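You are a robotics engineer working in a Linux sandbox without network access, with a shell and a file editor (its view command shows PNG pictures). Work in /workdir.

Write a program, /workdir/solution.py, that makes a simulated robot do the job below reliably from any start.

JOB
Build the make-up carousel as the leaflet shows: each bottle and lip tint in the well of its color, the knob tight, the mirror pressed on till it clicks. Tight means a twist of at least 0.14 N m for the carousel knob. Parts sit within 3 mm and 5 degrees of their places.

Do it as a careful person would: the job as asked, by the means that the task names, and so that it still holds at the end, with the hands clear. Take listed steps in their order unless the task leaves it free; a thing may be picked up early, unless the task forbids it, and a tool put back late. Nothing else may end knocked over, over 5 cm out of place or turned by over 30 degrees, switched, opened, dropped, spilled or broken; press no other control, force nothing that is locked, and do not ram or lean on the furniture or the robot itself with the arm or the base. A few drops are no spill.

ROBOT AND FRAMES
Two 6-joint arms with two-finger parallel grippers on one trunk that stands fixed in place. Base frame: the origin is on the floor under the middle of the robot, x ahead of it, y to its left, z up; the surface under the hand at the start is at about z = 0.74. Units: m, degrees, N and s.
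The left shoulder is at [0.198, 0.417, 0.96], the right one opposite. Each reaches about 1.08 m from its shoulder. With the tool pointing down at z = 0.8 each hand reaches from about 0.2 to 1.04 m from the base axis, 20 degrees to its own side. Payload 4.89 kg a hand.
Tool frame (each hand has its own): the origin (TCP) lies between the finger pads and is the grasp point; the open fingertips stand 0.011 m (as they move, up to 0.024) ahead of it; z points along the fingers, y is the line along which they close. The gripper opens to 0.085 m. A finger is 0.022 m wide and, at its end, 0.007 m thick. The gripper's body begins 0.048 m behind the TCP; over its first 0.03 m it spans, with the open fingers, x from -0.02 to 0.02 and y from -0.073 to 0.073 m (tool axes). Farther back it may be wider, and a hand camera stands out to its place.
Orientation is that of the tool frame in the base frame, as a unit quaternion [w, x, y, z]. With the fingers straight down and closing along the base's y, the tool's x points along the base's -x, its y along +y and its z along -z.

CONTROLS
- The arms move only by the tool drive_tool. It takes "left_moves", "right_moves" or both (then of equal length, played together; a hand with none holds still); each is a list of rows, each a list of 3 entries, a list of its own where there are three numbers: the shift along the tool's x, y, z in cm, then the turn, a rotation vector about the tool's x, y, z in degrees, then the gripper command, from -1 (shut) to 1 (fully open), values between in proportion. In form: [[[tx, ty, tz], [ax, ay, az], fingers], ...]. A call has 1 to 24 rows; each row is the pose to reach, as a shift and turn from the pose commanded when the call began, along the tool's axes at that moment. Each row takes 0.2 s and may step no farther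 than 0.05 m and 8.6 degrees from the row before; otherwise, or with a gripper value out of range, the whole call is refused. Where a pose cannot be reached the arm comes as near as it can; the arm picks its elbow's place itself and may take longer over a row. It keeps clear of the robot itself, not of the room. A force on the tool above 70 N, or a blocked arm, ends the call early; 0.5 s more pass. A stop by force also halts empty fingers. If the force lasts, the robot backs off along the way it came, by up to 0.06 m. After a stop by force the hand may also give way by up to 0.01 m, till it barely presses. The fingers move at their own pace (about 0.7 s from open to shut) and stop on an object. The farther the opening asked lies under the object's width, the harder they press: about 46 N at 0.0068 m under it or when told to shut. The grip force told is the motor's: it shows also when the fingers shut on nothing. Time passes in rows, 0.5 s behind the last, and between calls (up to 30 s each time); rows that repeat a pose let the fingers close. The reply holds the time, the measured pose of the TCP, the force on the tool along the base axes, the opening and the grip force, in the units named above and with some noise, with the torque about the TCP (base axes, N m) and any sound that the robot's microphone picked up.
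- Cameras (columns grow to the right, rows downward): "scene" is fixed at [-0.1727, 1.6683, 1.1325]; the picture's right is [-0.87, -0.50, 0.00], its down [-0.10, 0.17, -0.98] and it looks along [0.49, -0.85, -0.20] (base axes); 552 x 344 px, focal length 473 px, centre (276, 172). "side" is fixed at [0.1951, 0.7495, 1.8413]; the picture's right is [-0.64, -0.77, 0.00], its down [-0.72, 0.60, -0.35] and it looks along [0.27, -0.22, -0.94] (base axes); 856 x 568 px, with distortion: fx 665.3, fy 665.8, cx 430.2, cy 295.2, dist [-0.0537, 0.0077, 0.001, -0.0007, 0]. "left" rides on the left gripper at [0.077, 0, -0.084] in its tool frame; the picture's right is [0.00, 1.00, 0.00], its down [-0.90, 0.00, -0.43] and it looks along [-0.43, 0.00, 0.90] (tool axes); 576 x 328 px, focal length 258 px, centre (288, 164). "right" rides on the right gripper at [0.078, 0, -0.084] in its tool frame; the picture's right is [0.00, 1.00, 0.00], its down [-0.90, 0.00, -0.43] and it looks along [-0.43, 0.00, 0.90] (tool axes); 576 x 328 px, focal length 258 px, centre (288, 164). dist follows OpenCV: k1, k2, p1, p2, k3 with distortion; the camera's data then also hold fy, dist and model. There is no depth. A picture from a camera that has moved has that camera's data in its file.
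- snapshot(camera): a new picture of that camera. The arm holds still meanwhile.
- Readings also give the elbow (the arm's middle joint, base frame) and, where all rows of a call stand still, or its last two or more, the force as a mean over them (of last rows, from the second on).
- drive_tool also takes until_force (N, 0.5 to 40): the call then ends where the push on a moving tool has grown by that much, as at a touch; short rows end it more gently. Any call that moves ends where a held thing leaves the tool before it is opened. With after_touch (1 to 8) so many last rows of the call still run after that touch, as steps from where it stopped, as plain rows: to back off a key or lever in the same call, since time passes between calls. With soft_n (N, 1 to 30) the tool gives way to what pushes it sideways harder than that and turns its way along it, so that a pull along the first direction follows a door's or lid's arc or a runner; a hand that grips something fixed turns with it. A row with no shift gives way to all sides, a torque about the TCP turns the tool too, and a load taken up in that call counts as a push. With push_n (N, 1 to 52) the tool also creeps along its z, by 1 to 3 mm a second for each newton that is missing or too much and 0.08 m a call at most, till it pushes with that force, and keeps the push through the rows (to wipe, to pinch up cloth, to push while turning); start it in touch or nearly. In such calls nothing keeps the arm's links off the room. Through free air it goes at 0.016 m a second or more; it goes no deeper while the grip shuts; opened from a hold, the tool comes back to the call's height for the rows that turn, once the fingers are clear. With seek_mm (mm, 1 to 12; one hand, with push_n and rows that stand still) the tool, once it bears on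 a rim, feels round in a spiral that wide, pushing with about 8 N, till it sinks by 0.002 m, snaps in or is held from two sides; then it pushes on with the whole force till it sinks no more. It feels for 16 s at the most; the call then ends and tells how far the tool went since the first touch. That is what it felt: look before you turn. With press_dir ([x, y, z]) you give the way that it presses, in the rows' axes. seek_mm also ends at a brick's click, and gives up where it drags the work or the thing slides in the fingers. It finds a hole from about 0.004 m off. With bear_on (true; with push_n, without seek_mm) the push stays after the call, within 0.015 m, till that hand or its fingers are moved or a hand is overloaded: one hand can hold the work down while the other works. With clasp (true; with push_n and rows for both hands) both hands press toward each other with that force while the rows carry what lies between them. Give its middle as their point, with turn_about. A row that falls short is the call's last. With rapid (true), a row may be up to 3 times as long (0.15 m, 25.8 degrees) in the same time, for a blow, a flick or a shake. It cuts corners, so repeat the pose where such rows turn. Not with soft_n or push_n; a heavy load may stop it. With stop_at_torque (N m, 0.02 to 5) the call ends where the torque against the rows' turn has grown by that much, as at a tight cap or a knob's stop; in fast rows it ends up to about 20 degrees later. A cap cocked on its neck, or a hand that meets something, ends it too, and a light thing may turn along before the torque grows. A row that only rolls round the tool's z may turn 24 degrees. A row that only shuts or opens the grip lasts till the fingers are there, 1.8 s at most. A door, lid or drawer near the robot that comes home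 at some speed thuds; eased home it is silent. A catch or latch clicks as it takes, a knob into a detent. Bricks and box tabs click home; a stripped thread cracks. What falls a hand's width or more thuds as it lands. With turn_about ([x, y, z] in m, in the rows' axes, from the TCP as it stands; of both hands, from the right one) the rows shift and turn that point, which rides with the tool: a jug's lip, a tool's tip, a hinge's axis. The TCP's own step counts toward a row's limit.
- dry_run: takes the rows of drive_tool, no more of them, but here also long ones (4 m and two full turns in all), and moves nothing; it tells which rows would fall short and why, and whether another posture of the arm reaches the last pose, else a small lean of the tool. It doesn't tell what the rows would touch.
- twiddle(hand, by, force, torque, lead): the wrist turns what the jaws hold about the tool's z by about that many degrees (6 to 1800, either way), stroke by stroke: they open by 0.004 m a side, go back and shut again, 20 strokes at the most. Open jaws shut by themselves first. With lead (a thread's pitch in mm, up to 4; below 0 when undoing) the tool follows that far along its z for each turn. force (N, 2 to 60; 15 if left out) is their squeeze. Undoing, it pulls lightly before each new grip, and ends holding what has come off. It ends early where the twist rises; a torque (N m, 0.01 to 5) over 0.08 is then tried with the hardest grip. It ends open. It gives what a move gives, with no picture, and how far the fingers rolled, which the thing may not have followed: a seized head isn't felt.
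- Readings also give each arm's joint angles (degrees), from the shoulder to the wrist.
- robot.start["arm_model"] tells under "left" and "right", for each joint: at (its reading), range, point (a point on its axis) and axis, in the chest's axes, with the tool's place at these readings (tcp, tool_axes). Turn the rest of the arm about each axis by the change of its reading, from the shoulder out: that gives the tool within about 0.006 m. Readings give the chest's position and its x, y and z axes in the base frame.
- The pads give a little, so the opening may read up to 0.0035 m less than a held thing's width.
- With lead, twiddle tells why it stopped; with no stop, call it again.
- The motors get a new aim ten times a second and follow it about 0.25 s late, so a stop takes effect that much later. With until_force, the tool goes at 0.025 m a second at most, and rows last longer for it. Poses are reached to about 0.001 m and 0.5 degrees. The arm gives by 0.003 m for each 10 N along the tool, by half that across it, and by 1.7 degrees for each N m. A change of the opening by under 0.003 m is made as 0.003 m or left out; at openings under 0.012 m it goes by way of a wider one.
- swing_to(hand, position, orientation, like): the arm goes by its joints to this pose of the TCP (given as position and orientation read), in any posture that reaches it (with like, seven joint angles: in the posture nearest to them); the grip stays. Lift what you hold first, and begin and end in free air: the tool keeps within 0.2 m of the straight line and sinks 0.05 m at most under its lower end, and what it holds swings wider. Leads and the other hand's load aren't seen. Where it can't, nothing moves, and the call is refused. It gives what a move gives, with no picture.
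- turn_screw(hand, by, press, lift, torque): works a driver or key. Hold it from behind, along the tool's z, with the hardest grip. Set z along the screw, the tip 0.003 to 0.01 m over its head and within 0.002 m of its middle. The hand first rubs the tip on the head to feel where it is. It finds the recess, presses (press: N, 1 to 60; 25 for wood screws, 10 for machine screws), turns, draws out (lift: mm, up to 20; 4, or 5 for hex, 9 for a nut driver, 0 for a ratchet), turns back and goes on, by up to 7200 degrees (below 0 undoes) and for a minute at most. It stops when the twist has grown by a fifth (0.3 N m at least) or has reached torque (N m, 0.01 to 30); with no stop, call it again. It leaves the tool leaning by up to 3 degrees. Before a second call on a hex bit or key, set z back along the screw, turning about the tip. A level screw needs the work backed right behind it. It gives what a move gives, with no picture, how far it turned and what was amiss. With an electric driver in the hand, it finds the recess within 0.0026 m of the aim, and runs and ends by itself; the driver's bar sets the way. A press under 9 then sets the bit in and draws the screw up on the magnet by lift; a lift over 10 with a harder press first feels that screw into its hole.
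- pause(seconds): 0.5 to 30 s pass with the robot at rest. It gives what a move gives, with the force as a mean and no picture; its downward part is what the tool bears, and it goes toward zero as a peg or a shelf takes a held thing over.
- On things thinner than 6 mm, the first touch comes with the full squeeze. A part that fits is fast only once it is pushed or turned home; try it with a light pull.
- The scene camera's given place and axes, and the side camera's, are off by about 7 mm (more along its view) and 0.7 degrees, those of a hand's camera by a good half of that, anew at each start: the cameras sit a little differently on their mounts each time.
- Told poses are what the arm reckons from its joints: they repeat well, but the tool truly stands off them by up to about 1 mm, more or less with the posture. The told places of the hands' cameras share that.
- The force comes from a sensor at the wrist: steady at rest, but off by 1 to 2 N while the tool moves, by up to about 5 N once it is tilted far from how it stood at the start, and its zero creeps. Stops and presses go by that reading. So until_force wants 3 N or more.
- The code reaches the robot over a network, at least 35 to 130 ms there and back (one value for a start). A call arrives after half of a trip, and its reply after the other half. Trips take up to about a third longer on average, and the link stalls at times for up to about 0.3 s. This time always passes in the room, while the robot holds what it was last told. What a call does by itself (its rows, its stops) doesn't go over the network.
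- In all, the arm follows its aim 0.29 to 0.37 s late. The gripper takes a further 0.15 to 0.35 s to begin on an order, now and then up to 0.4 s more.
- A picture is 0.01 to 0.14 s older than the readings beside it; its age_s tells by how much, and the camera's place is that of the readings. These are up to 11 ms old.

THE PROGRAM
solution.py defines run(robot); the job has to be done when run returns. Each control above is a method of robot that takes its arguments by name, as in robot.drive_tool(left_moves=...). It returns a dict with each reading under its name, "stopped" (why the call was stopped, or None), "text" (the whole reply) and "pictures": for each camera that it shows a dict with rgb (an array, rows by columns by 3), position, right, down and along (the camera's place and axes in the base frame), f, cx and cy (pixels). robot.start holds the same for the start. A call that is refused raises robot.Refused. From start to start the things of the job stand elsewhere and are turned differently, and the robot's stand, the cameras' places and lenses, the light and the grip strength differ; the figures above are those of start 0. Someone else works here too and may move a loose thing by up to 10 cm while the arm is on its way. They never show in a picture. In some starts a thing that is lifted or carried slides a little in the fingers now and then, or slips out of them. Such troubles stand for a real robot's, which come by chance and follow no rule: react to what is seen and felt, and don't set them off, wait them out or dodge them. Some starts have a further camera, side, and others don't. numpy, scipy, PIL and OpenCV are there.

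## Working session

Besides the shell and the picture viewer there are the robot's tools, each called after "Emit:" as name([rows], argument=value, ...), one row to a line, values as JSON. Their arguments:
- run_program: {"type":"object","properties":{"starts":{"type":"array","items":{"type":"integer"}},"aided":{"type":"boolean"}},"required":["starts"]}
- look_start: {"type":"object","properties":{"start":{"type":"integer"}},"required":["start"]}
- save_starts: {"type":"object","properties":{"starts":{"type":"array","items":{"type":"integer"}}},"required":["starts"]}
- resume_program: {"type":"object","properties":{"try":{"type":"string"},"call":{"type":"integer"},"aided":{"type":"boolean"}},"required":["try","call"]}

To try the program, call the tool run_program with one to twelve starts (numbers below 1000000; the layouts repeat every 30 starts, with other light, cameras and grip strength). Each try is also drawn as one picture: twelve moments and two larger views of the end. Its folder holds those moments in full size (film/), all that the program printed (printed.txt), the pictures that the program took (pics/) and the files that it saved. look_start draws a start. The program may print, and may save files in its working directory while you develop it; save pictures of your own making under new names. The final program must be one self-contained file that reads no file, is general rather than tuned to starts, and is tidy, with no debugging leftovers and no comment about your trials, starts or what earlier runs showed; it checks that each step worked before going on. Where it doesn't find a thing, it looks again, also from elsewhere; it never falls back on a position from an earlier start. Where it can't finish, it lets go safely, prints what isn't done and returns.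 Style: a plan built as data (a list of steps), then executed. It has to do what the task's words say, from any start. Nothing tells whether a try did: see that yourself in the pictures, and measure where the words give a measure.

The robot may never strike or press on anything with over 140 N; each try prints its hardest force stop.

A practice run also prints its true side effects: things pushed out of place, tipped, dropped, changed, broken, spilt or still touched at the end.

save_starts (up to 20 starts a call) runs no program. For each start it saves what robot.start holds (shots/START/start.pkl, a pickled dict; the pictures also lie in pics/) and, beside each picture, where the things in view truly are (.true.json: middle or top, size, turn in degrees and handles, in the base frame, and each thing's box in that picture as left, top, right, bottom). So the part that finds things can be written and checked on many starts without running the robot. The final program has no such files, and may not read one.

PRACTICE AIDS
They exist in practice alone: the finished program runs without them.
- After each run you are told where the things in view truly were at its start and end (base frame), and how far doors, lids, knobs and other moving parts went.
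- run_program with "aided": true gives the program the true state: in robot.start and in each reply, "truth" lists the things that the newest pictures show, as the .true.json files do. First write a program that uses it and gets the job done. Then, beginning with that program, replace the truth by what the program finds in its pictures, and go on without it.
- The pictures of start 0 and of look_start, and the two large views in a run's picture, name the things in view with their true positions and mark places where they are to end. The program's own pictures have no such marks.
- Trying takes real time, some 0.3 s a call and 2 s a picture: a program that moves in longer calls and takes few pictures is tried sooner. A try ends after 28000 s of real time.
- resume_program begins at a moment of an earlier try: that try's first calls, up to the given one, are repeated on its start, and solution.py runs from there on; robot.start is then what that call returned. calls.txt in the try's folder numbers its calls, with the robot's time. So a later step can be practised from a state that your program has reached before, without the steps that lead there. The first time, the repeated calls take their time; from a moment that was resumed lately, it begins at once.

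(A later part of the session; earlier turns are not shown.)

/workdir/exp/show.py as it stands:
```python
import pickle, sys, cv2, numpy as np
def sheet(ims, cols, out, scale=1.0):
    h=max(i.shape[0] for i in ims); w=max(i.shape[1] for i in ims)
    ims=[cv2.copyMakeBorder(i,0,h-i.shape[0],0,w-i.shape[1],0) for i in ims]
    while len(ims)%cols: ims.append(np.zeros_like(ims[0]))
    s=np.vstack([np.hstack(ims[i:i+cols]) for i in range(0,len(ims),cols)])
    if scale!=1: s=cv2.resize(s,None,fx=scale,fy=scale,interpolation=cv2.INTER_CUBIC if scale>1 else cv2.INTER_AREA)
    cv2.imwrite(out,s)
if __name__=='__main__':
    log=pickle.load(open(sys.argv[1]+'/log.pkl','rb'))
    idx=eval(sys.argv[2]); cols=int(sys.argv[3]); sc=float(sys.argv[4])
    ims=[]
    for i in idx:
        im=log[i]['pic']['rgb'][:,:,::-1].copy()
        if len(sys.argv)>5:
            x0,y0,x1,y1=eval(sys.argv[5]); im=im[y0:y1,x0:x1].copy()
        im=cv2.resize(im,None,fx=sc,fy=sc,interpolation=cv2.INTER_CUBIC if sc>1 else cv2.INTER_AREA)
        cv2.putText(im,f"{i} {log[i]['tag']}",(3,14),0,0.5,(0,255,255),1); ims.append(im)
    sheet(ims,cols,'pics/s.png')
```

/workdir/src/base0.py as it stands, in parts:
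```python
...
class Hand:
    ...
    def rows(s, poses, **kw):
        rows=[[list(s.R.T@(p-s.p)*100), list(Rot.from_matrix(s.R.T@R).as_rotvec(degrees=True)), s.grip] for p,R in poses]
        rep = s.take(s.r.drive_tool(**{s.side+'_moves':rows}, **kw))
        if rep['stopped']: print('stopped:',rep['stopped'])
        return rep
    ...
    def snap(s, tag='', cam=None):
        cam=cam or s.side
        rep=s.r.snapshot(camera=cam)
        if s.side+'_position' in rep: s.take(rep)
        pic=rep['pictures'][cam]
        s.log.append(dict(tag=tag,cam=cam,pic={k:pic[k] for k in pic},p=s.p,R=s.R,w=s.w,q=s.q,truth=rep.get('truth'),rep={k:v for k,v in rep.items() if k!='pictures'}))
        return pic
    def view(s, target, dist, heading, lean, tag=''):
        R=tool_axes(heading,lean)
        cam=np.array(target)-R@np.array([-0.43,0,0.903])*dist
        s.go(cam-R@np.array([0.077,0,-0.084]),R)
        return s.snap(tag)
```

View /workdir/pics/s.png

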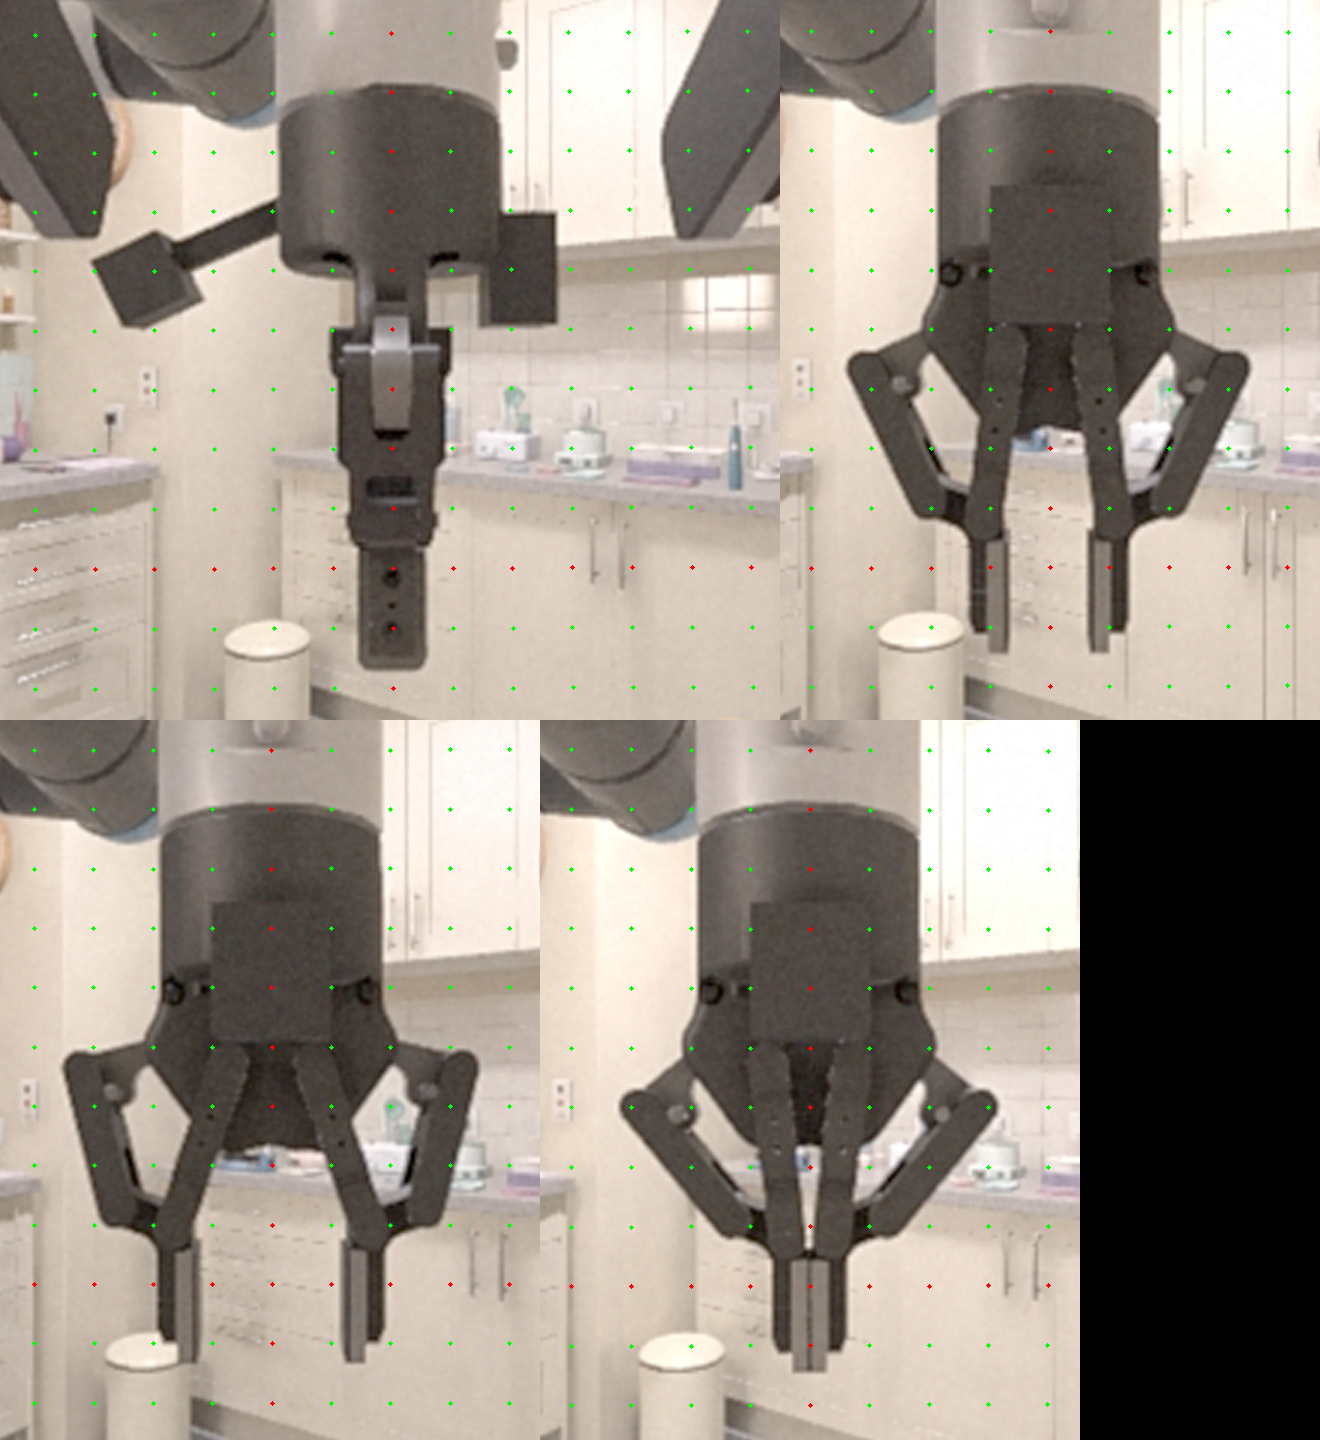

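```bash
cd /workdir; python3 - <<'EOF'
import pickle, numpy as np
for s in range(0,30,3):
    d=pickle.load(open(f'shots/{s}/start.pkl','rb'))
    print(s,[(c,p['f'],p['cx'],p['cy'],p['rgb'].shape[:2],'dist' in p) for c,p in d['pictures'].items() if c in('left','right')], d['pictures']['scene']['position'], d['pictures']['scene']['f'])
EOF
cat > src/a_geometry.py <<'EOF'
import itertools
from dataclasses import dataclass, field

import cv2
import numpy as np
from scipy import ndimage
from scipy.spatial.transform import Rotation

# ---------------------------------------------------------------------------
# Frames and solids
# ---------------------------------------------------------------------------

MM = 0.001
UP = np.array([0.0, 0.0, 1.0])


def unit(vector):
    vector = np.asarray(vector, float)
    return vector / (np.linalg.norm(vector, axis=-1, keepdims=True) + 1e-12)


def turn(x=0.0, y=0.0, z=0.0):
    """The rotation matrix of a rotation vector in degrees."""
    return cv2.Rodrigues(np.radians([float(x), float(y), float(z)]))[0]


def turn_of(matrix):
    """The rotation vector of a rotation matrix, in degrees."""
    return Rotation.from_matrix(matrix).as_rotvec(degrees=True)


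def turn_onto(source, target):
    """The shortest rotation that takes one direction to another."""
    return Rotation.align_vectors([target], [source])[0].as_matrix()


def angle_between(a, b):
    return float(np.degrees(np.arccos(np.clip(unit(a) @ unit(b), -1.0, 1.0))))


def bearing_of(vector):
    return float(np.degrees(np.arctan2(vector[1], vector[0])))


def toward(degrees):
    return np.array([np.cos(np.radians(degrees)), np.sin(np.radians(degrees)), 0.0])


def wrap(degrees, period=360.0):
    return (degrees + period / 2) % period - period / 2


def flat_distance(a, b):
    return float(np.hypot(a[0] - b[0], a[1] - b[1]))


class Pose:
    """A rigid frame: its origin p and its axes, the columns of R."""

    def __init__(self, p=(0.0, 0.0, 0.0), R=None):
        self.p = np.array(p, float)
        self.R = np.eye(3) if R is None else np.array(R, float)

    def __matmul__(self, other):
        if isinstance(other, Pose):
            return Pose(self.p + self.R @ other.p, self.R @ other.R)
        return np.asarray(other, float) @ self.R.T + self.p

    @property
    def inverse(self):
        return Pose(-self.R.T @ self.p, self.R.T)

    @property
    def axis(self):
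        return self.R[:, 2]

    @property
    def tilt(self):
        return angle_between(self.axis, UP)

    def moved(self, shift):
        return Pose(self.p + shift, self.R)

    def raised(self, height):
        return self.moved(UP * height)

    def turned(self, rotation, about):
        return Pose(about + rotation @ (self.p - about), rotation @ self.R)

    def blend(self, other, share):
        rotation = turn(*(turn_of(self.R.T @ other.R) * share))
        return Pose(self.p + (other.p - self.p) * share, self.R @ rotation)

    def gap(self, other):
        """Distance and angle to another frame."""
        return (float(np.linalg.norm(other.p - self.p)),
                float(np.linalg.norm(turn_of(self.R.T @ other.R))))


@dataclass
class Piece:
    """A cylinder about its z or a box, with its paint and the edges that show well."""
    pose: Pose
    half: np.ndarray
    round: bool
    paint: str = ""
    edges: str = ""


def cylinder(radius, low, high, paint="", edges="", at=(0.0, 0.0), axes=None):
    """A cylinder in millimetres; edges names its top rim, bottom rim and sides (t, b, s)."""
    frame = Pose(np.array([*at, 0.0][:3]) * MM, axes)
    return Piece(frame @ Pose([0, 0, (low + high) / 2 * MM]),
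                 np.array([radius, radius, (high - low) / 2]) * MM, True, paint, edges)


def box(xs, ys, zs, paint="", edges="", frame=None):
    """A box from three ranges in millimetres; edges names those along x, y and z."""
    spans = np.sort(np.array([xs, ys, zs], float)) * MM
    return Piece((frame or Pose()) @ Pose(spans.mean(1)), (spans[:, 1] - spans[:, 0]) / 2,
                 False, paint, edges)


class Solids:
    """Pieces, each in its place, laid out for ray casting and distance queries."""

    def __init__(self, *placed):
        poses = [pose @ piece.pose for pose, pieces in placed for piece in pieces]
        self.pieces = [piece for _, pieces in placed for piece in pieces]
        self.p = np.array([pose.p for pose in poses]).reshape(-1, 3)
        self.R = np.array([pose.R for pose in poses]).reshape(-1, 3, 3)
        self.half = np.array([piece.half for piece in self.pieces]).reshape(-1, 3)
        self.round = np.array([piece.round for piece in self.pieces], bool)

    def distance(self, points):
        """Signed distance of each point to the nearest piece."""
        local = np.abs((points[None] - self.p[:, None]) @ self.R)
        radial = np.hypot(local[self.round, :, 0], local[self.round, :, 1])
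        local[self.round, :, 0], local[self.round, :, 1] = radial, 0.0
        out = local - self.half[:, None]
        outside = np.sqrt((np.maximum(out, 0.0) ** 2).sum(2))
        return (outside + np.minimum(out.max(2), 0.0)).min(0, initial=np.inf)

    def cast(self, origin, rays, grow=0.0):
        """Where each ray first meets a piece, in lengths of the ray, and which piece."""
        if not self.pieces:
            return np.full(len(rays), np.inf), np.zeros(len(rays), int)
        half = np.maximum(self.half + grow, 1e-6)[:, None]
        start = (origin - self.p)[:, None] @ self.R
        way = rays[None] @ self.R + 1e-12
        ends = (-half - start) / way, (half - start) / way
        enter, leave = np.minimum(*ends), np.maximum(*ends)
        enter, leave = enter.max(2), leave.min(2)
        o, d = start[self.round, :, :2], way[self.round, :, :2]
        a, b = (d * d).sum(2), (o * d).sum(2)
        square = b * b - a * ((o * o).sum(2) - half[self.round, :, 0] ** 2)
        root = np.sqrt(np.maximum(square, 0.0))
        enter[self.round] = np.maximum(enter[self.round],
                                       np.where(square > 0, (-b - root) / a, np.inf))
        leave[self.round] = np.minimum(leave[self.round], (root - b) / a)
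        depth = np.where((enter < leave) & (enter > 0), enter, np.inf)
        return depth.min(0), depth.argmin(0)

    def lowest(self):
        drop = np.abs(self.R[:, 2]) * self.half
        across = np.where(self.round, np.hypot(drop[:, 0], drop[:, 1]), drop[:, 0] + drop[:, 1])
        return float((self.p[:, 2] - across - drop[:, 2]).min())


def surface_points(pieces, spacing):
    """Points that cover the surfaces of the pieces."""
    clouds = []
    for piece in pieces:
        ticks = [np.linspace(-h, h, int(np.ceil(2 * h / spacing)) + 1) for h in piece.half]
        grid = np.stack(np.meshgrid(*ticks), -1).reshape(-1, 3)
        grid = grid[(np.abs(grid) >= piece.half - 1e-9).any(1)]
        if piece.round:
            square = np.abs(grid[:, :2]).max(1, keepdims=True)
            grid[:, :2] = unit(grid[:, :2]) * square
        clouds.append(piece.pose @ grid)
    cloud = np.vstack(clouds)
    return cloud[np.unique(np.round(cloud / (0.6 * spacing)), axis=0, return_index=True)[1]]


EOF
cat > src/c_gripper.py <<'EOF'
# ---------------------------------------------------------------------------
# The gripper's shape and the arm's kinematics
# ---------------------------------------------------------------------------

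FULL_OPENING = 0.085
CAMERA_ON_TOOL = Pose([0.077, 0.0, -0.084],
                      np.array([[0, 1, 0], unit([-0.903, 0, -0.43]), unit([-0.43, 0, 0.903])]).T)


def tool_axes(heading, lean=0.0):
    """Fingers down, the camera looking toward heading; lean tips the fingers that way too."""
    return turn(z=heading) @ np.diag([-1.0, 1.0, -1.0]) @ turn(y=-lean)


def heading_of(axes):
    return bearing_of(axes[:, 1]) - 90.0


def tip_reach(opening):
    """How far the fingertips stand ahead of the TCP."""
    return float(np.sqrt(0.057 ** 2 - (opening / 2 - 0.0055) ** 2)) - 0.033


def link(start, end, width, thickness):
    """A bar between two points (y, z) of the plane in which the fingers move."""
    along = np.subtract(end, start)
    frame = Pose(np.array([0, *start]) * MM, turn(x=-np.degrees(np.arctan2(*along))))
    return box((-width / 2, width / 2), (-thickness / 2, thickness / 2),
               (-3, np.linalg.norm(along) + 3), frame=frame)


def finger_pads(opening):
    face, tip = opening / 2 / MM, tip_reach(opening) / MM
    return [box((-11, 11), (side * face, side * (face + 7)), (tip - 37.5, tip))
            for side in (-1, 1)]


def gripper_pieces(opening):
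    face, tip = opening / 2 / MM, tip_reach(opening) / MM
    elbow = 56 + 0.25 * face, -63 - 0.55 * face
    pieces = finger_pads(opening) + [
        box((-19, 19), (-30, 30), (-100, -48)),
        box((-14, 14), (-62, 62), (-100, -62)),
        cylinder(39, -290, -99),
        box((-54, -30), (-17, 17), (-122, -83)),
        box((-14, 14), (-14, 14), (-29, -2), frame=CAMERA_ON_TOOL),
        box((35, 75), (-7, 7), (-125, -101))]
    for side in (-1, 1):
        pieces += [
            box((-10, 10), (side * (face + 7), side * (face + 14)), (tip - 45, tip - 7)),
            box((-15, 15), (side * (face + 2), side * (face + 31)), (tip - 55, tip - 40)),
            link((side * elbow[0], elbow[1]), (side * (face + 25), tip - 47), 30, 14),
            link((side * 13.5, -78), (side * (face + 8), tip - 45), 38, 12)]
    return pieces


class Kinematics:
    """Closed-form inverse kinematics of one arm, with its elbow up and its wrist outward."""
    UPPER_ARM, FOREARM, OFFSET, WRIST, TOOL = 0.425, 0.392, 0.134, 0.1, 0.242
    NEAREST = 0.29
    ELBOW_RANGE, WRIST_RANGE, ROLL_RANGE = (14.0, 156.0), (25.0, 155.0), 168.0

    def __init__(self, start, side):
        model = start["arm_model"][side]
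        self.base = np.add(model["point"][0], start["chest position"])
        self.sense = model["axis"][0][2]

    def wrist_centre(self, pose):
        return pose.p - self.TOOL * pose.axis

    def solve(self, pose):
        """Six joint angles and the places of shoulder, elbow and wrist joints, or None."""
        wrist = self.wrist_centre(pose) - self.base
        radius = np.hypot(wrist[0], wrist[1])
        if radius < self.NEAREST:
            return None
        swing = bearing_of(wrist) - self.sense * np.degrees(np.arcsin(self.OFFSET / radius))
        out, left = toward(swing), toward(swing + 90)
        hinge = unit(np.cross(pose.axis, left))
        reach = wrist - self.WRIST * hinge
        x, z = reach @ out, reach[2]
        cosine = ((x * x + z * z - self.UPPER_ARM ** 2 - self.FOREARM ** 2)
                  / (2 * self.UPPER_ARM * self.FOREARM))
        if abs(cosine) > 1:
            return None
        elbow = np.arccos(cosine)
        lift = np.arctan2(x, z) - np.arctan2(self.FOREARM * np.sin(elbow),
                                             self.UPPER_ARM + self.FOREARM * cosine)
        joints = np.degrees([
            self.sense * np.radians(swing), lift, elbow,
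            lift + elbow - np.arctan2(-hinge[2], hinge @ out),
            np.arccos(self.sense * pose.axis @ left),
            self.sense * np.arctan2(pose.R[:, 1] @ hinge, -pose.R[:, 0] @ hinge)])
        if not (self.ELBOW_RANGE[0] < joints[2] < self.ELBOW_RANGE[1]
                and self.WRIST_RANGE[0] < joints[4] < self.WRIST_RANGE[1]
                and abs(joints[5]) < self.ROLL_RANGE and joints[3] < 260):
            return None
        bend = self.UPPER_ARM * (np.sin(lift) * out + np.cos(lift) * UP)
        beside = self.sense * self.OFFSET * left
        return joints, self.base + np.array([beside, bend + beside, bend, reach - beside,
                                             reach, wrist])


EOF
cat > exp/e3.py <<'EOF'
import pickle, time
exec(open('/workdir/src/base0.py').read().split('def tool_axes')[0]); exec('class Hand'+open('/workdir/src/base0.py').read().split('class Hand')[1])
def polar_path(K,a,b):
    wa,wb=K.wrist_centre(a)-K.base,K.wrist_centre(b)-K.base
    aa,ab=bearing_of(wa),bearing_of(wb); ra,rb=np.hypot(*wa[:2]),np.hypot(*wb[:2])
    ha,hb=heading_of(a.R),heading_of(b.R)
    def unw(h,az,r):
        az=az-K.sense*np.degrees(np.arcsin(min(1,K.OFFSET/r))); return az+wrap(h-az)
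    ha,hb=unw(ha,aa,ra),unw(hb,ab,rb)
    ta,tb=Pose(R=turn(z=-ha)@a.R),Pose(R=turn(z=-hb)@b.R)
    n=int(np.ceil(max(1,(np.linalg.norm(a.p-b.p)*1.3+0.1*np.radians(abs(hb-ha)))/0.04,np.hypot(hb-ha,ta.gap(tb)[1])/8)))
    out=[]
    for k in range(1,n+1):
        s=k/n; R=turn(z=ha+(hb-ha)*s)@ta.blend(tb,s).R
        p=K.base+toward(aa+(ab-aa)*s)*(ra+(rb-ra)*s)+K.TOOL*R[:,2]; p[2]=a.p[2]+(b.p[2]-a.p[2])*s
        out.append(Pose(p,R))
    return out
def line(a,b):
    d,an=a.gap(b); n=int(np.ceil(max(1,d/0.04,an/8))); return [a.blend(b,k/n) for k in range(1,n+1)]
def follow(H,path):
    path=path+[path[-1]]
    for i in range(0,len(path),24):
        H.rows([(q.p,q.R) for q in path[i:i+24]])
def goto(H,K,goal,z=None):
    a=Pose(H.p,H.R); 
    if z is None: z=max(a.p[2],goal.p[2])
    a2=a.raised(max(0,z-a.p[2])); g2=goal.raised(max(0,z-goal.p[2]))
    follow(H,line(a,a2)+polar_path(K,a2,g2)+line(g2,goal))
def viewpose(target,dist,h,lean):
    R=tool_axes(h,lean); return Pose(np.array(target)-R@CAMERA_ON_TOOL.axis*dist-R@CAMERA_ON_TOOL.p,R)
EOF
cat > exp/e3b.py <<'EOF'
def run(robot):
    log=[]; L=Hand(robot,'left',log); Rr=Hand(robot,'right',log); K=Kinematics(robot.start,'left'); KR=Kinematics(robot.start,'right')
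    goto(Rr,KR,Pose([0.42,-0.6,1.1],tool_axes(-30)))
    T=robot.start['truth']; div=[t for t in T if 'divider' in t['name']][0]
    a=div['yaw']; u=toward(a); v=toward(a+90); o=np.array(div['centre'])-0.345*u+0.029*v; o[2]=0.748
    P=lambda a,b,z=0: o+u*a+v*b+[0,0,z]
    get=lambda n:np.array([t for t in T if n in t['name']][0]['centre'])
    foot=get('foot'); post=np.array([[foot[0],foot[1],z] for z in np.arange(.75,.92,.01)]+[P(x,0.17+0.5*z,z) for x in np.arange(-.25,.25,.02) for z in np.arange(0,.3,.02)])
    G=Solids((Pose(),gripper_pieces(0.085)))
    first=abs(foot[1]-0.16)<0.002
    targets=[('large',get('large'),0.17),('post',foot+[0,0,0.07],0.14),('foot',foot-[0,0,0.06],0.24),('small',get('small'),0.15),('mirror',P(0.275,0.045,0.01),0.15),('divider',get('divider'),0.15),('washer',P(0.2,-0.08,0.01),0.15),('spacer',get('spacer'),0.15),('pink',get('pink'),0.15),('knob',P(-0.06,-0.18,0.01),0.15),('bearing',get('bearing'),0.15),('blue',get('blue'),0.15)]
    for name,t,d in targets:
        n=0
        for h,lean in [(a+90,-22),(a+90,5),(a+90,28),(a+150,20),(a+180,0),(a+220,25),(a+30,22),(a,0),(a-30,25)]:
            for dd in np.arange(d,d+0.07,0.01):
                g=viewpose(t,dd,h,lean)
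                if Solids((g,G.pieces)).lowest()>(0.82 if name not in('large','small') else 0.805) and G.distance(g.inverse@post).min()>0.012 and K.solve(g) and K.solve(g.raised(0.98-g.p[2])): break
            else: continue
            goto(L,K,g,0.98 if n==0 or name in('post','foot','small','large','knob','washer') else 0.87); L.snap(name); n+=1
        print(name,n)
    goto(L,K,Pose(L.p+[0,0,0.15],L.R))
    pickle.dump(log,open('log.pkl','wb'))
EOF
cat src/a_geometry.py src/c_gripper.py exp/e3.py exp/e3b.py > solution.py; python3 -c "import solution"
```

```text
0 [('right', 257.5, 288.0, 164.0, (328, 576), False), ('left', 257.5, 288.0, 164.0, (328, 576), False)] [-0.1727  1.6683  1.1325] 472.6
3 [('right', 257.5, 288.0, 164.0, (328, 576), False), ('left', 257.5, 288.0, 164.0, (328, 576), False)] [0.0849 1.255  1.1688] 471.9
6 [('right', 257.5, 288.0, 164.0, (328, 576), False), ('left', 257.5, 288.0, 164.0, (328, 576), False)] [1.1872 0.7274 1.0708] 472.6
9 [('right', 257.5, 288.0, 164.0, (328, 576), False), ('left', 257.5, 288.0, 164.0, (328, 576), False)] [1.2487 0.8496 1.17  ] 454.4
12 [('right', 257.5, 288.0, 164.0, (328, 576), False), ('left', 257.5, 288.0, 164.0, (328, 576), False)] [0.9634 0.8391 1.1146] 472.6
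15 [('right', 257.5, 288.0, 164.0, (328, 576), False), ('left', 257.5, 288.0, 164.0, (328, 576), False)] [0.925  0.7872 1.2225] 440.2
18 [('right', 257.5, 288.0, 164.0, (328, 576), False), ('left', 257.5, 288.0, 164.0, (328, 576), False)] [-0.2987  1.5546  1.4509] 472.6
21 [('right', 257.5, 288.0, 164.0, (328, 576), False), ('left', 257.5, 288.0, 164.0, (328, 576), False)] [0.9052 0.9127 1.092 ] 472.6
24 [('right', 257.5, 288.0, 164.0, (328, 576), False), ('left', 257.5, 288.0, 164.0, (328, 576), False)] [0.2894 1.3474 1.2856] 431.6
27 [('right', 257.5, 288.0, 164.0, (328, 576), False), ('left', 257.5, 288.0, 164.0, (328, 576), False)] [ 0.1633 -0.4493  1.1393] 472.6
```

Emit:
run_program(starts=[1], aided=true)

```text
start 1: the program ran to its end; ended at 364 s after 210 calls; force stops 0; side effects: none; picture: runs/006_start1/film.png
truly, at the start (base frame, m): carousel foot middle [0.774, 0.16, 0.829], turned -135.0 degrees; turntable bearing middle [0.735, 0.388, 0.752], turned -163.0 degrees; large carousel tier middle [0.95, 0.315, 0.765], turned -135.0 degrees; carousel divider middle [0.509, -0.064, 0.773], turned -135.0 degrees; carousel divider middle [0.535, -0.089, 0.773], turned -135.0 degrees; carousel divider middle [0.56, -0.115, 0.773], turned -135.0 degrees; carousel divider middle [0.585, -0.14, 0.773], turned -135.0 degrees; red nail lacquer middle [0.675, 0.244, 0.779], turned 154.0 degrees; teal nail lacquer middle [0.887, 0.516, 0.779], turned 167.0 degrees; yellow nail lacquer middle [0.716, 0.283, 0.779], turned -133.0 degrees; blue nail lacquer middle [0.876, 0.439, 0.779], turned -135.0 degrees; carousel spacer middle [0.561, 0.006, 0.771], turned -160.0 degrees; small carousel tier middle [0.682, -0.003, 0.767],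 turned -135.0 degrees; pink lip tint middle [0.387, 0.017, 0.781], turned 138.0 degrees; orange lip tint middle [0.615, 0.273, 0.781], turned 146.0 degrees; purple lip tint middle [0.438, 0.074, 0.781], turned -111.0 degrees
truly, at the end (base frame, m): carousel foot middle [0.774, 0.16, 0.829], turned -135.0 degrees; turntable bearing middle [0.735, 0.388, 0.752], turned -163.0 degrees; large carousel tier middle [0.95, 0.315, 0.765], turned -135.0 degrees; carousel divider middle [0.509, -0.064, 0.773], turned -135.0 degrees; carousel divider middle [0.535, -0.089, 0.773], turned -135.0 degrees; carousel divider middle [0.56, -0.115, 0.773], turned -135.0 degrees; carousel divider middle [0.585, -0.14, 0.773], turned -135.0 degrees; red nail lacquer middle [0.675, 0.244, 0.779], turned 154.0 degrees; teal nail lacquer middle [0.887, 0.516, 0.779], turned 167.0 degrees; yellow nail lacquer middle [0.716, 0.283, 0.779], turned -133.0 degrees; blue nail lacquer middle [0.876, 0.439, 0.779], turned -135.0 degrees; carousel spacer middle [0.561, 0.006, 0.771], turned -160.0 degrees; small carousel tier middle [0.682, -0.003, 0.767], turned -135.0 degrees; pink lip tint middle [0.387, 0.017, 0.781], turned 138.0 degrees; orange lip tint middle [0.615, 0.273, 0.781], turned 146.0 degrees; purple lip tint middle [0.438, 0.074, 0.781], turned -111.0 degrees
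large 3
post 8
foot 8
small 8
mirror 9
divider 9
washer 9
spacer 9
pink 9
knob 8
bearing 8
blue 7
```

```bash
cd /workdir; cat > src/d_fit.py <<'EOF'
# ---------------------------------------------------------------------------
# Fitting a part's edges to pictures
# ---------------------------------------------------------------------------

EDGE_CHANNELS = np.array([[0.30, 0.45, 0.15], [0.70, -0.70, 0.0], [-0.30, -0.30, 0.60]], np.float32)
FAINT_EDGE = 2.0


class View:
    """One picture of a hand camera; mount is that camera's correction, shared by its views."""

    def __init__(self, picture, mount, tool, opening):
        axes = np.array([picture["right"], picture["down"], picture["along"]]).T
        self.told = Pose(picture["position"], Rotation.from_matrix(axes).as_matrix())
        self.mount, self.tool = mount, tool
        self.gripper = (tool, gripper_pieces(opening))
        self.focal = picture["f"]
        self.centre = np.array([picture["cx"], picture["cy"]]) - 0.5
        self.rgb = cv2.GaussianBlur(np.asarray(picture["rgb"], np.float32), (0, 0), 0.7)
        self.channels = self.rgb @ EDGE_CHANNELS.T
        self.size = np.array(self.rgb.shape[1::-1])

    @property
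    def camera(self):
        return self.told @ self.mount

    def project(self, points):
        local = self.camera.inverse @ points
        return self.centre + self.focal * local[..., :2] / np.maximum(local[..., 2:], 1e-4)

    def rays(self, pixels):
        plane = (np.asarray(pixels, float) - self.centre) / self.focal
        return np.concatenate([plane, np.ones_like(plane[..., :1])], -1) @ self.camera.R.T

    def on_level(self, pixels, height):
        rays, origin = self.rays(pixels), self.camera.p
        return origin + rays * (height - origin[2]) / np.minimum(rays[..., 2:], -1e-3)

    def contains(self, pixels, border=4):
        return ((pixels > border) & (pixels < self.size - 1 - border)).all(-1)


def sample(image, pixels):
    """The image's values at fractional pixel positions."""
    flat = np.asarray(pixels, np.float32).reshape(-1, 2)
    grid = np.pad(flat, ((0, -len(flat) % 256 if len(flat) else 256), (0, 0))).reshape(-1, 256, 2)
    values = cv2.remap(image, grid, None, cv2.INTER_LINEAR, borderMode=cv2.BORDER_REPLICATE)
    channels = image.shape[2:]
    return values.reshape(-1, *channels)[:len(flat)].reshape(*np.shape(pixels)[:-1], *channels)


def piece_edges(piece, eye, spacing):
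    """Points and directions along a piece's marked edges, in its own frame, seen from eye."""
    def line(start, end):
        count = max(2, int(np.linalg.norm(end - start) / spacing))
        shares = (np.arange(count)[:, None] + 0.5) / count
        return start + (end - start) * shares, np.tile(unit(end - start), (count, 1))

    if not piece.round:
        for index in [i for i, name in enumerate("xyz") if name in piece.edges]:
            for signs in itertools.product((-1, 1), repeat=2):
                yield line(*(piece.half * np.insert(signs, index, end) for end in (-1, 1)))
        return
    radius, height = piece.half[0], piece.half[2]
    angles = np.linspace(0, 2 * np.pi, max(12, int(2 * np.pi * radius / spacing)), endpoint=False)
    ring = np.stack([np.cos(angles), np.sin(angles), 0 * angles], 1)
    for name, level in (("t", height), ("b", -height)):
        if name in piece.edges:
            yield ring * radius + UP * level, ring[:, [1, 0, 2]] * [-1, 1, 0]
    away = np.hypot(eye[0], eye[1])
    if "s" in piece.edges and away > 1.2 * radius:
        for side in (-1, 1):
            rim = toward(bearing_of(eye) + side * np.degrees(np.arccos(radius / away))) * radius
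            yield line(rim - UP * height, rim + UP * height)


@dataclass
class Outline:
    """The edge points of a part that a view should show."""
    points: np.ndarray
    pixels: np.ndarray
    normals: np.ndarray
    share: float


def outline(view, pose, pieces, others=(), step=3.0):
    eye = view.camera.p
    spacing = step * np.linalg.norm(pose.p - eye) / view.focal
    points, directions = [], []
    for piece in pieces:
        frame = pose @ piece.pose
        for where, along in piece_edges(piece, frame.inverse @ eye, spacing):
            points.append(frame @ where)
            directions.append(along @ frame.R.T)
    points, directions = np.vstack(points), np.vstack(directions)
    facing = Solids((pose, pieces)).cast(eye, points - eye, -0.12 * MM)[0] > 0.999
    points, directions = points[facing], directions[facing]
    pixels = view.project(points)
    along = view.project(points + directions * MM) - pixels
    free = Solids(view.gripper, *others).cast(eye, points - eye, 0.6 * MM)[0] > 0.985
    keep = view.contains(pixels) & free
    return Outline(points[keep], pixels[keep], unit(along[keep])[:, ::-1] * [1, -1],
                   keep.sum() / max(1, len(keep)))


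def edge_strength(view, pixels, normals):
    """How sharply the picture changes across the normals, less what it changes along them."""
    def change(way):
        step = sample(view.channels, pixels + way) - sample(view.channels, pixels - way)
        return np.linalg.norm(step, axis=-1) / 1.4

    return np.maximum(change(0.7 * normals) - 0.5 * change(0.7 * normals[..., ::-1] * [1, -1]), 0)


def nearest_edges(view, edges, reach):
    """For each outline point the offset to the picture's edge, and a weight for it."""
    offsets = np.arange(-reach - 0.5, reach + 0.75, 0.5)
    normals = edges.normals[:, None]
    strength = edge_strength(view, edges.pixels[:, None] + offsets[:, None] * normals, normals)
    before, here, after = strength[:, :-2], strength[:, 1:-1], strength[:, 2:]
    merit = np.where((here >= before) & (here > after) & (here > FAINT_EDGE),
                     np.sqrt(here) * np.exp(-(offsets[1:-1] / reach) ** 2), 0.0)
    best = np.arange(len(merit)), merit.argmax(1)
    bend = np.minimum(before[best] - 2 * here[best] + after[best], -1e-6)
    offset = offsets[1:-1][best[1]] + 0.25 * np.clip((before[best] - after[best]) / bend, -2, 2)
    return offset, np.where(merit[best] > 0, np.minimum(here[best] / 8.0, 1.0), 0.0)


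def edge_equations(view, pose, edges, reach):
    """Offsets to the picture's edges, their weights, and how they change with part and camera."""
    offset, weight = nearest_edges(view, edges, reach)
    weight = weight / (1 + (offset / (0.35 * reach)) ** 2) ** 2
    camera = view.camera
    local = camera.inverse @ edges.points
    depth = local[:, 2:]
    slope = view.focal / depth * np.hstack(
        [edges.normals, -(edges.normals * local[:, :2]).sum(1, keepdims=True) / depth])
    world, degree = slope @ camera.R.T, np.pi / 180
    by_part = np.hstack([world, np.cross(edges.points - pose.p, world) * degree])
    by_camera = -np.hstack([slope, np.cross(local, slope) * degree])
    return offset, weight, by_part, by_camera


EOF
cat > src/b_parts.py <<'EOF'
SIDEWAYS = turn(x=90)
def tier(radius, hub_radius, height, wells, well_at, well_radius, well_top, first, extra=()):
    pieces=[cylinder(radius,0,4,"cream","b"),cylinder(hub_radius,4,height,"cream","ts"),cylinder(5.6,height,height+0.01,"","t")]
    for i,c in enumerate(wells):
        at=toward(first+90*i)[:2]*well_at
        pieces+=[cylinder(well_radius,4,well_top,c,"tbs",at),cylinder(well_radius-2,well_top,well_top+0.01,c,"t",at)]
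    return pieces+list(extra)
SHAPES={
 'foot':[cylinder(70,0,12,'white','tb'),cylinder(5,12,150,'gold','s'),cylinder(4,150,161,'gold','ts')],
 'bearing':[cylinder(24,0,9,'steel','tb'),cylinder(6.5,9,9.01,'','t')],
 'large':tier(92,12,34,['red','teal','yellow','blue'],62,17,14,45),
 'small':tier(54,13,38,['pink','orange','purple','brown'],38,12,14,0),
 'blue':[cylinder(14,0,32,'blue','bs'),cylinder(7,40,62,'black','ts')],
 'pink':[cylinder(9,0,26,'gold','tbs'),cylinder(9,26,66,'pink','ts')],
 'spacer':[cylinder(13,0,46,'gold','tbs'),cylinder(6.5,46,46.01,'','t')],
 'knob':[cylinder(15,0,14,'gold','tbs'),cylinder(11,14,18,'gold','t'),cylinder(4,18,28,'gold','ts')],
 'washer':[cylinder(12,4,7,'black','tb'),cylinder(4,7,12,'black','t')],
 'mirror':[cylinder(24,-3,3,'gold','tb'),cylinder(9,26,38,'gold','tbs',axes=turn(y=90))],
 'divider':[box((-28,28),(-2,2),(0,50),'rose','xz')],
}
EOF
cat > exp/dims.py <<'EOF'
import pickle,sys
for f in ('a_geometry','b_parts','c_gripper','d_fit'): exec(open(f'/workdir/src/{f}.py').read())
from show import sheet
def load(run, mount):
    log=pickle.load(open(run+'/log.pkl','rb'))
    V=[]
    for l in log:
        v=View(l['pic'],mount,Pose(l['p'],l['R']),l['w']); v.tag=l['tag']; v.raw=l['pic']['rgb']; V.append(v)
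    return V
def crop(v,pose,pieces,half,S,centre=None,others=()):
    c=v.project(pose@np.array(centre if centre is not None else [0,0,0.02]))
    M=np.array([[S,0,(half-c[0])*S],[0,S,(half-c[1])*S]])
    im=cv2.warpAffine((255*(v.raw[:,:,::-1]/255.)**0.8).astype(np.uint8),M,(int(2*half*S),int(2*half*S)),flags=cv2.INTER_CUBIC)
    if pieces:
        e=outline(v,pose,pieces,others)
        for p in e.pixels@M[:,:2].T+M[:,2]: cv2.circle(im,(int(p[0]*16),int(p[1]*16)),14,(0,255,0),-1,cv2.LINE_AA,4)
    return im[::-1,::-1].copy()
def solve(items,mount,reaches=(6,4,3,2,1.5,1.5,1.5),free_mount=False,verbose=False):
    """items: list of dict(views,pose,make(dims)->pieces,dims,dof mask)"""
    for reach in reaches:
        n=6+sum(6+len(it['dims']) for it in items); H=np.zeros((n,n)); g=np.zeros(n); k=6; res=[]
        for it in items:
            nd=len(it['dims']); names=list(it['dims']); pcs=it['make'](**it['dims'])
            for v in it['views']:
                for pi in range(len(pcs)):
                  for ed in pcs[pi].edges:
                    only=[Piece(p.pose,p.half,p.round,p.paint,ed if j==pi else '') for j,p in enumerate(pcs)]
                    try: e=outline(v,it['pose'],only,it.get('others',()))
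                    except ValueError: continue
                    if len(e.points)<2: continue
                    off,w,bp,bc=edge_equations(v,it['pose'],e,reach)
                    J=np.zeros((len(off),n)); J[:,:6]=bc; J[:,k:k+6]=bp
                    loc=(it['pose']@pcs[pi].pose).inverse@e.points/np.maximum(pcs[pi].half,1e-9)
                    for di,nm in enumerate(names):
                        d2=dict(it['dims']); d2[nm]+=0.1; p2=it['make'](**d2)[pi]
                        J[:,k+6+di]=(((it['pose']@p2.pose)@(loc*p2.half)-e.points)*bp[:,:3]).sum(1)/0.1
                    H+=J.T@(J*w[:,None]); g+=J.T@(w*off); res+=list(off[w>0.2])
            H[range(k,k+6),range(k,k+6)]+=1/np.array(it.get('sig',[.01,.01,.01,1e-4,1e-4,10]))**2
            H[range(k+6,k+6+nd),range(k+6,k+6+nd)]+=1/1.0**2
            k+=6+nd
        H[range(6),range(6)]+=1/np.array([.004]*3+[.4]*3)**2 if free_mount else 1e14
        x=np.linalg.solve(H,g); m=mount@Pose(x[:3],turn(*x[3:6])); mount.p,mount.R=m.p,m.R; k=6
        for it in items:
            it['pose']=Pose(it['pose'].p+x[k:k+3],turn(*x[k+3:k+6])@it['pose'].R)
            for di,nm in enumerate(it['dims']): it['dims'][nm]+=x[k+6+di]
            k+=6+len(it['dims'])
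    print('rms',np.std(res).round(3),len(res),'mount',(mount.p*1000).round(2),turn_of(mount.R).round(3))
    for it in items: print(it['name'],it['pose'].p.round(4),'tilt %.1f yaw %.1f'%(it['pose'].tilt,bearing_of(it['pose'].R[:,0])),{k:round(float(v),2) for k,v in it['dims'].items()})
EOF
cat > exp/d1.py <<'EOF'
from dims import *
mount=Pose(); V=load('runs/006_start1',mount)
def small(R=54,hub=13,H=38,at=38,wr=12,wt=14,pl=4,hole=5.6,wi=10):
    p=[cylinder(R,0,4,"cream",""),cylinder(hub,4,H,"cream","ts"),cylinder(hole,H,H+0.01,"","t")]
    for i in range(4):
        a=toward(90*i)[:2]*at; p+=[cylinder(wr,pl,wt,'',"tbs",a)]
    return p
sv=[v for v in V if v.tag=='small']
it=dict(name='small',views=sv,pose=Pose([0.682,-0.003,0.748],turn(z=-135)),make=small,dims=dict(hub=13,H=38,at=38,wr=12,wt=14,hole=5.6))
solve([it],mount,(8,6,5,4,3,2,1.5,1.5),True)
pickle.dump((mount.p,mount.R),open('pics/mount.pkl','wb'))
sheet([crop(v,it['pose'],small(**it['dims']),100,2.2) for v in sv[:6]],3,'pics/s.png')
EOF
python3 exp/d1.py
```

```text
rms 0.321 945 mount [1.59 2.3  3.37] [ 1.011  0.028 -0.074]
small [ 0.6813 -0.0033  0.7492] tilt 0.0 yaw -135.2 {'hub': 12.53, 'H': 37.71, 'at': 37.66, 'wr': 11.33, 'wt': 15.41, 'hole': 4.97}
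```

View /workdir/pics/s.png

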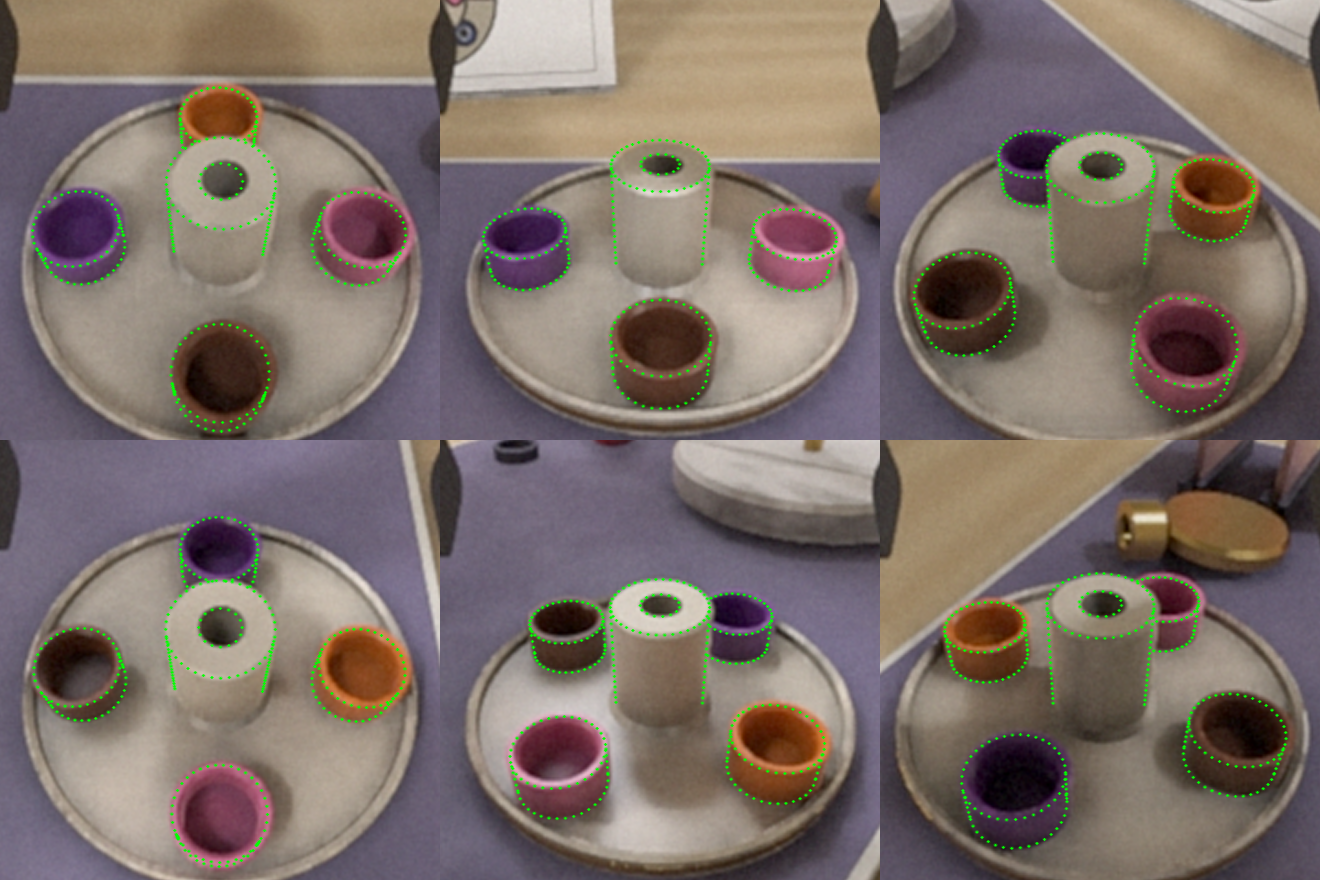

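```bash
cd /workdir; cat > exp/d2.py <<'EOF'
from dims import *
mount=Pose(*pickle.load(open('pics/mount.pkl','rb'))); V=load('runs/006_start1',mount)
u=toward(-135); w=toward(-45); o=np.array([0.774,0.16,0.748]); P=lambda a,b,z=0:o+u*a+w*b+UP*z
T={'post':(o+[0,0,0.14],32),'mirror':(P(.28,.045,-.01),70),'washer':(P(.2,-.08,-.015),32),'knob':(P(-.058,-.18,-.005),45),'bearing':([0.735,0.388,0.733],60),'blue':([0.876,0.439,0.76],70),'spacer':([0.561,0.006,0.752],60)}
ims=[]
for k,(p,h) in T.items():
    vs=[v for v in V if v.tag==k]
    for v in [vs[0],vs[2],vs[3],vs[5],vs[-1]]: ims.append(crop(v,Pose(p),None,h,120/h))
sheet(ims,5,'pics/s.png')
EOF
python3 exp/d2.py
```

```text
(no output)
```

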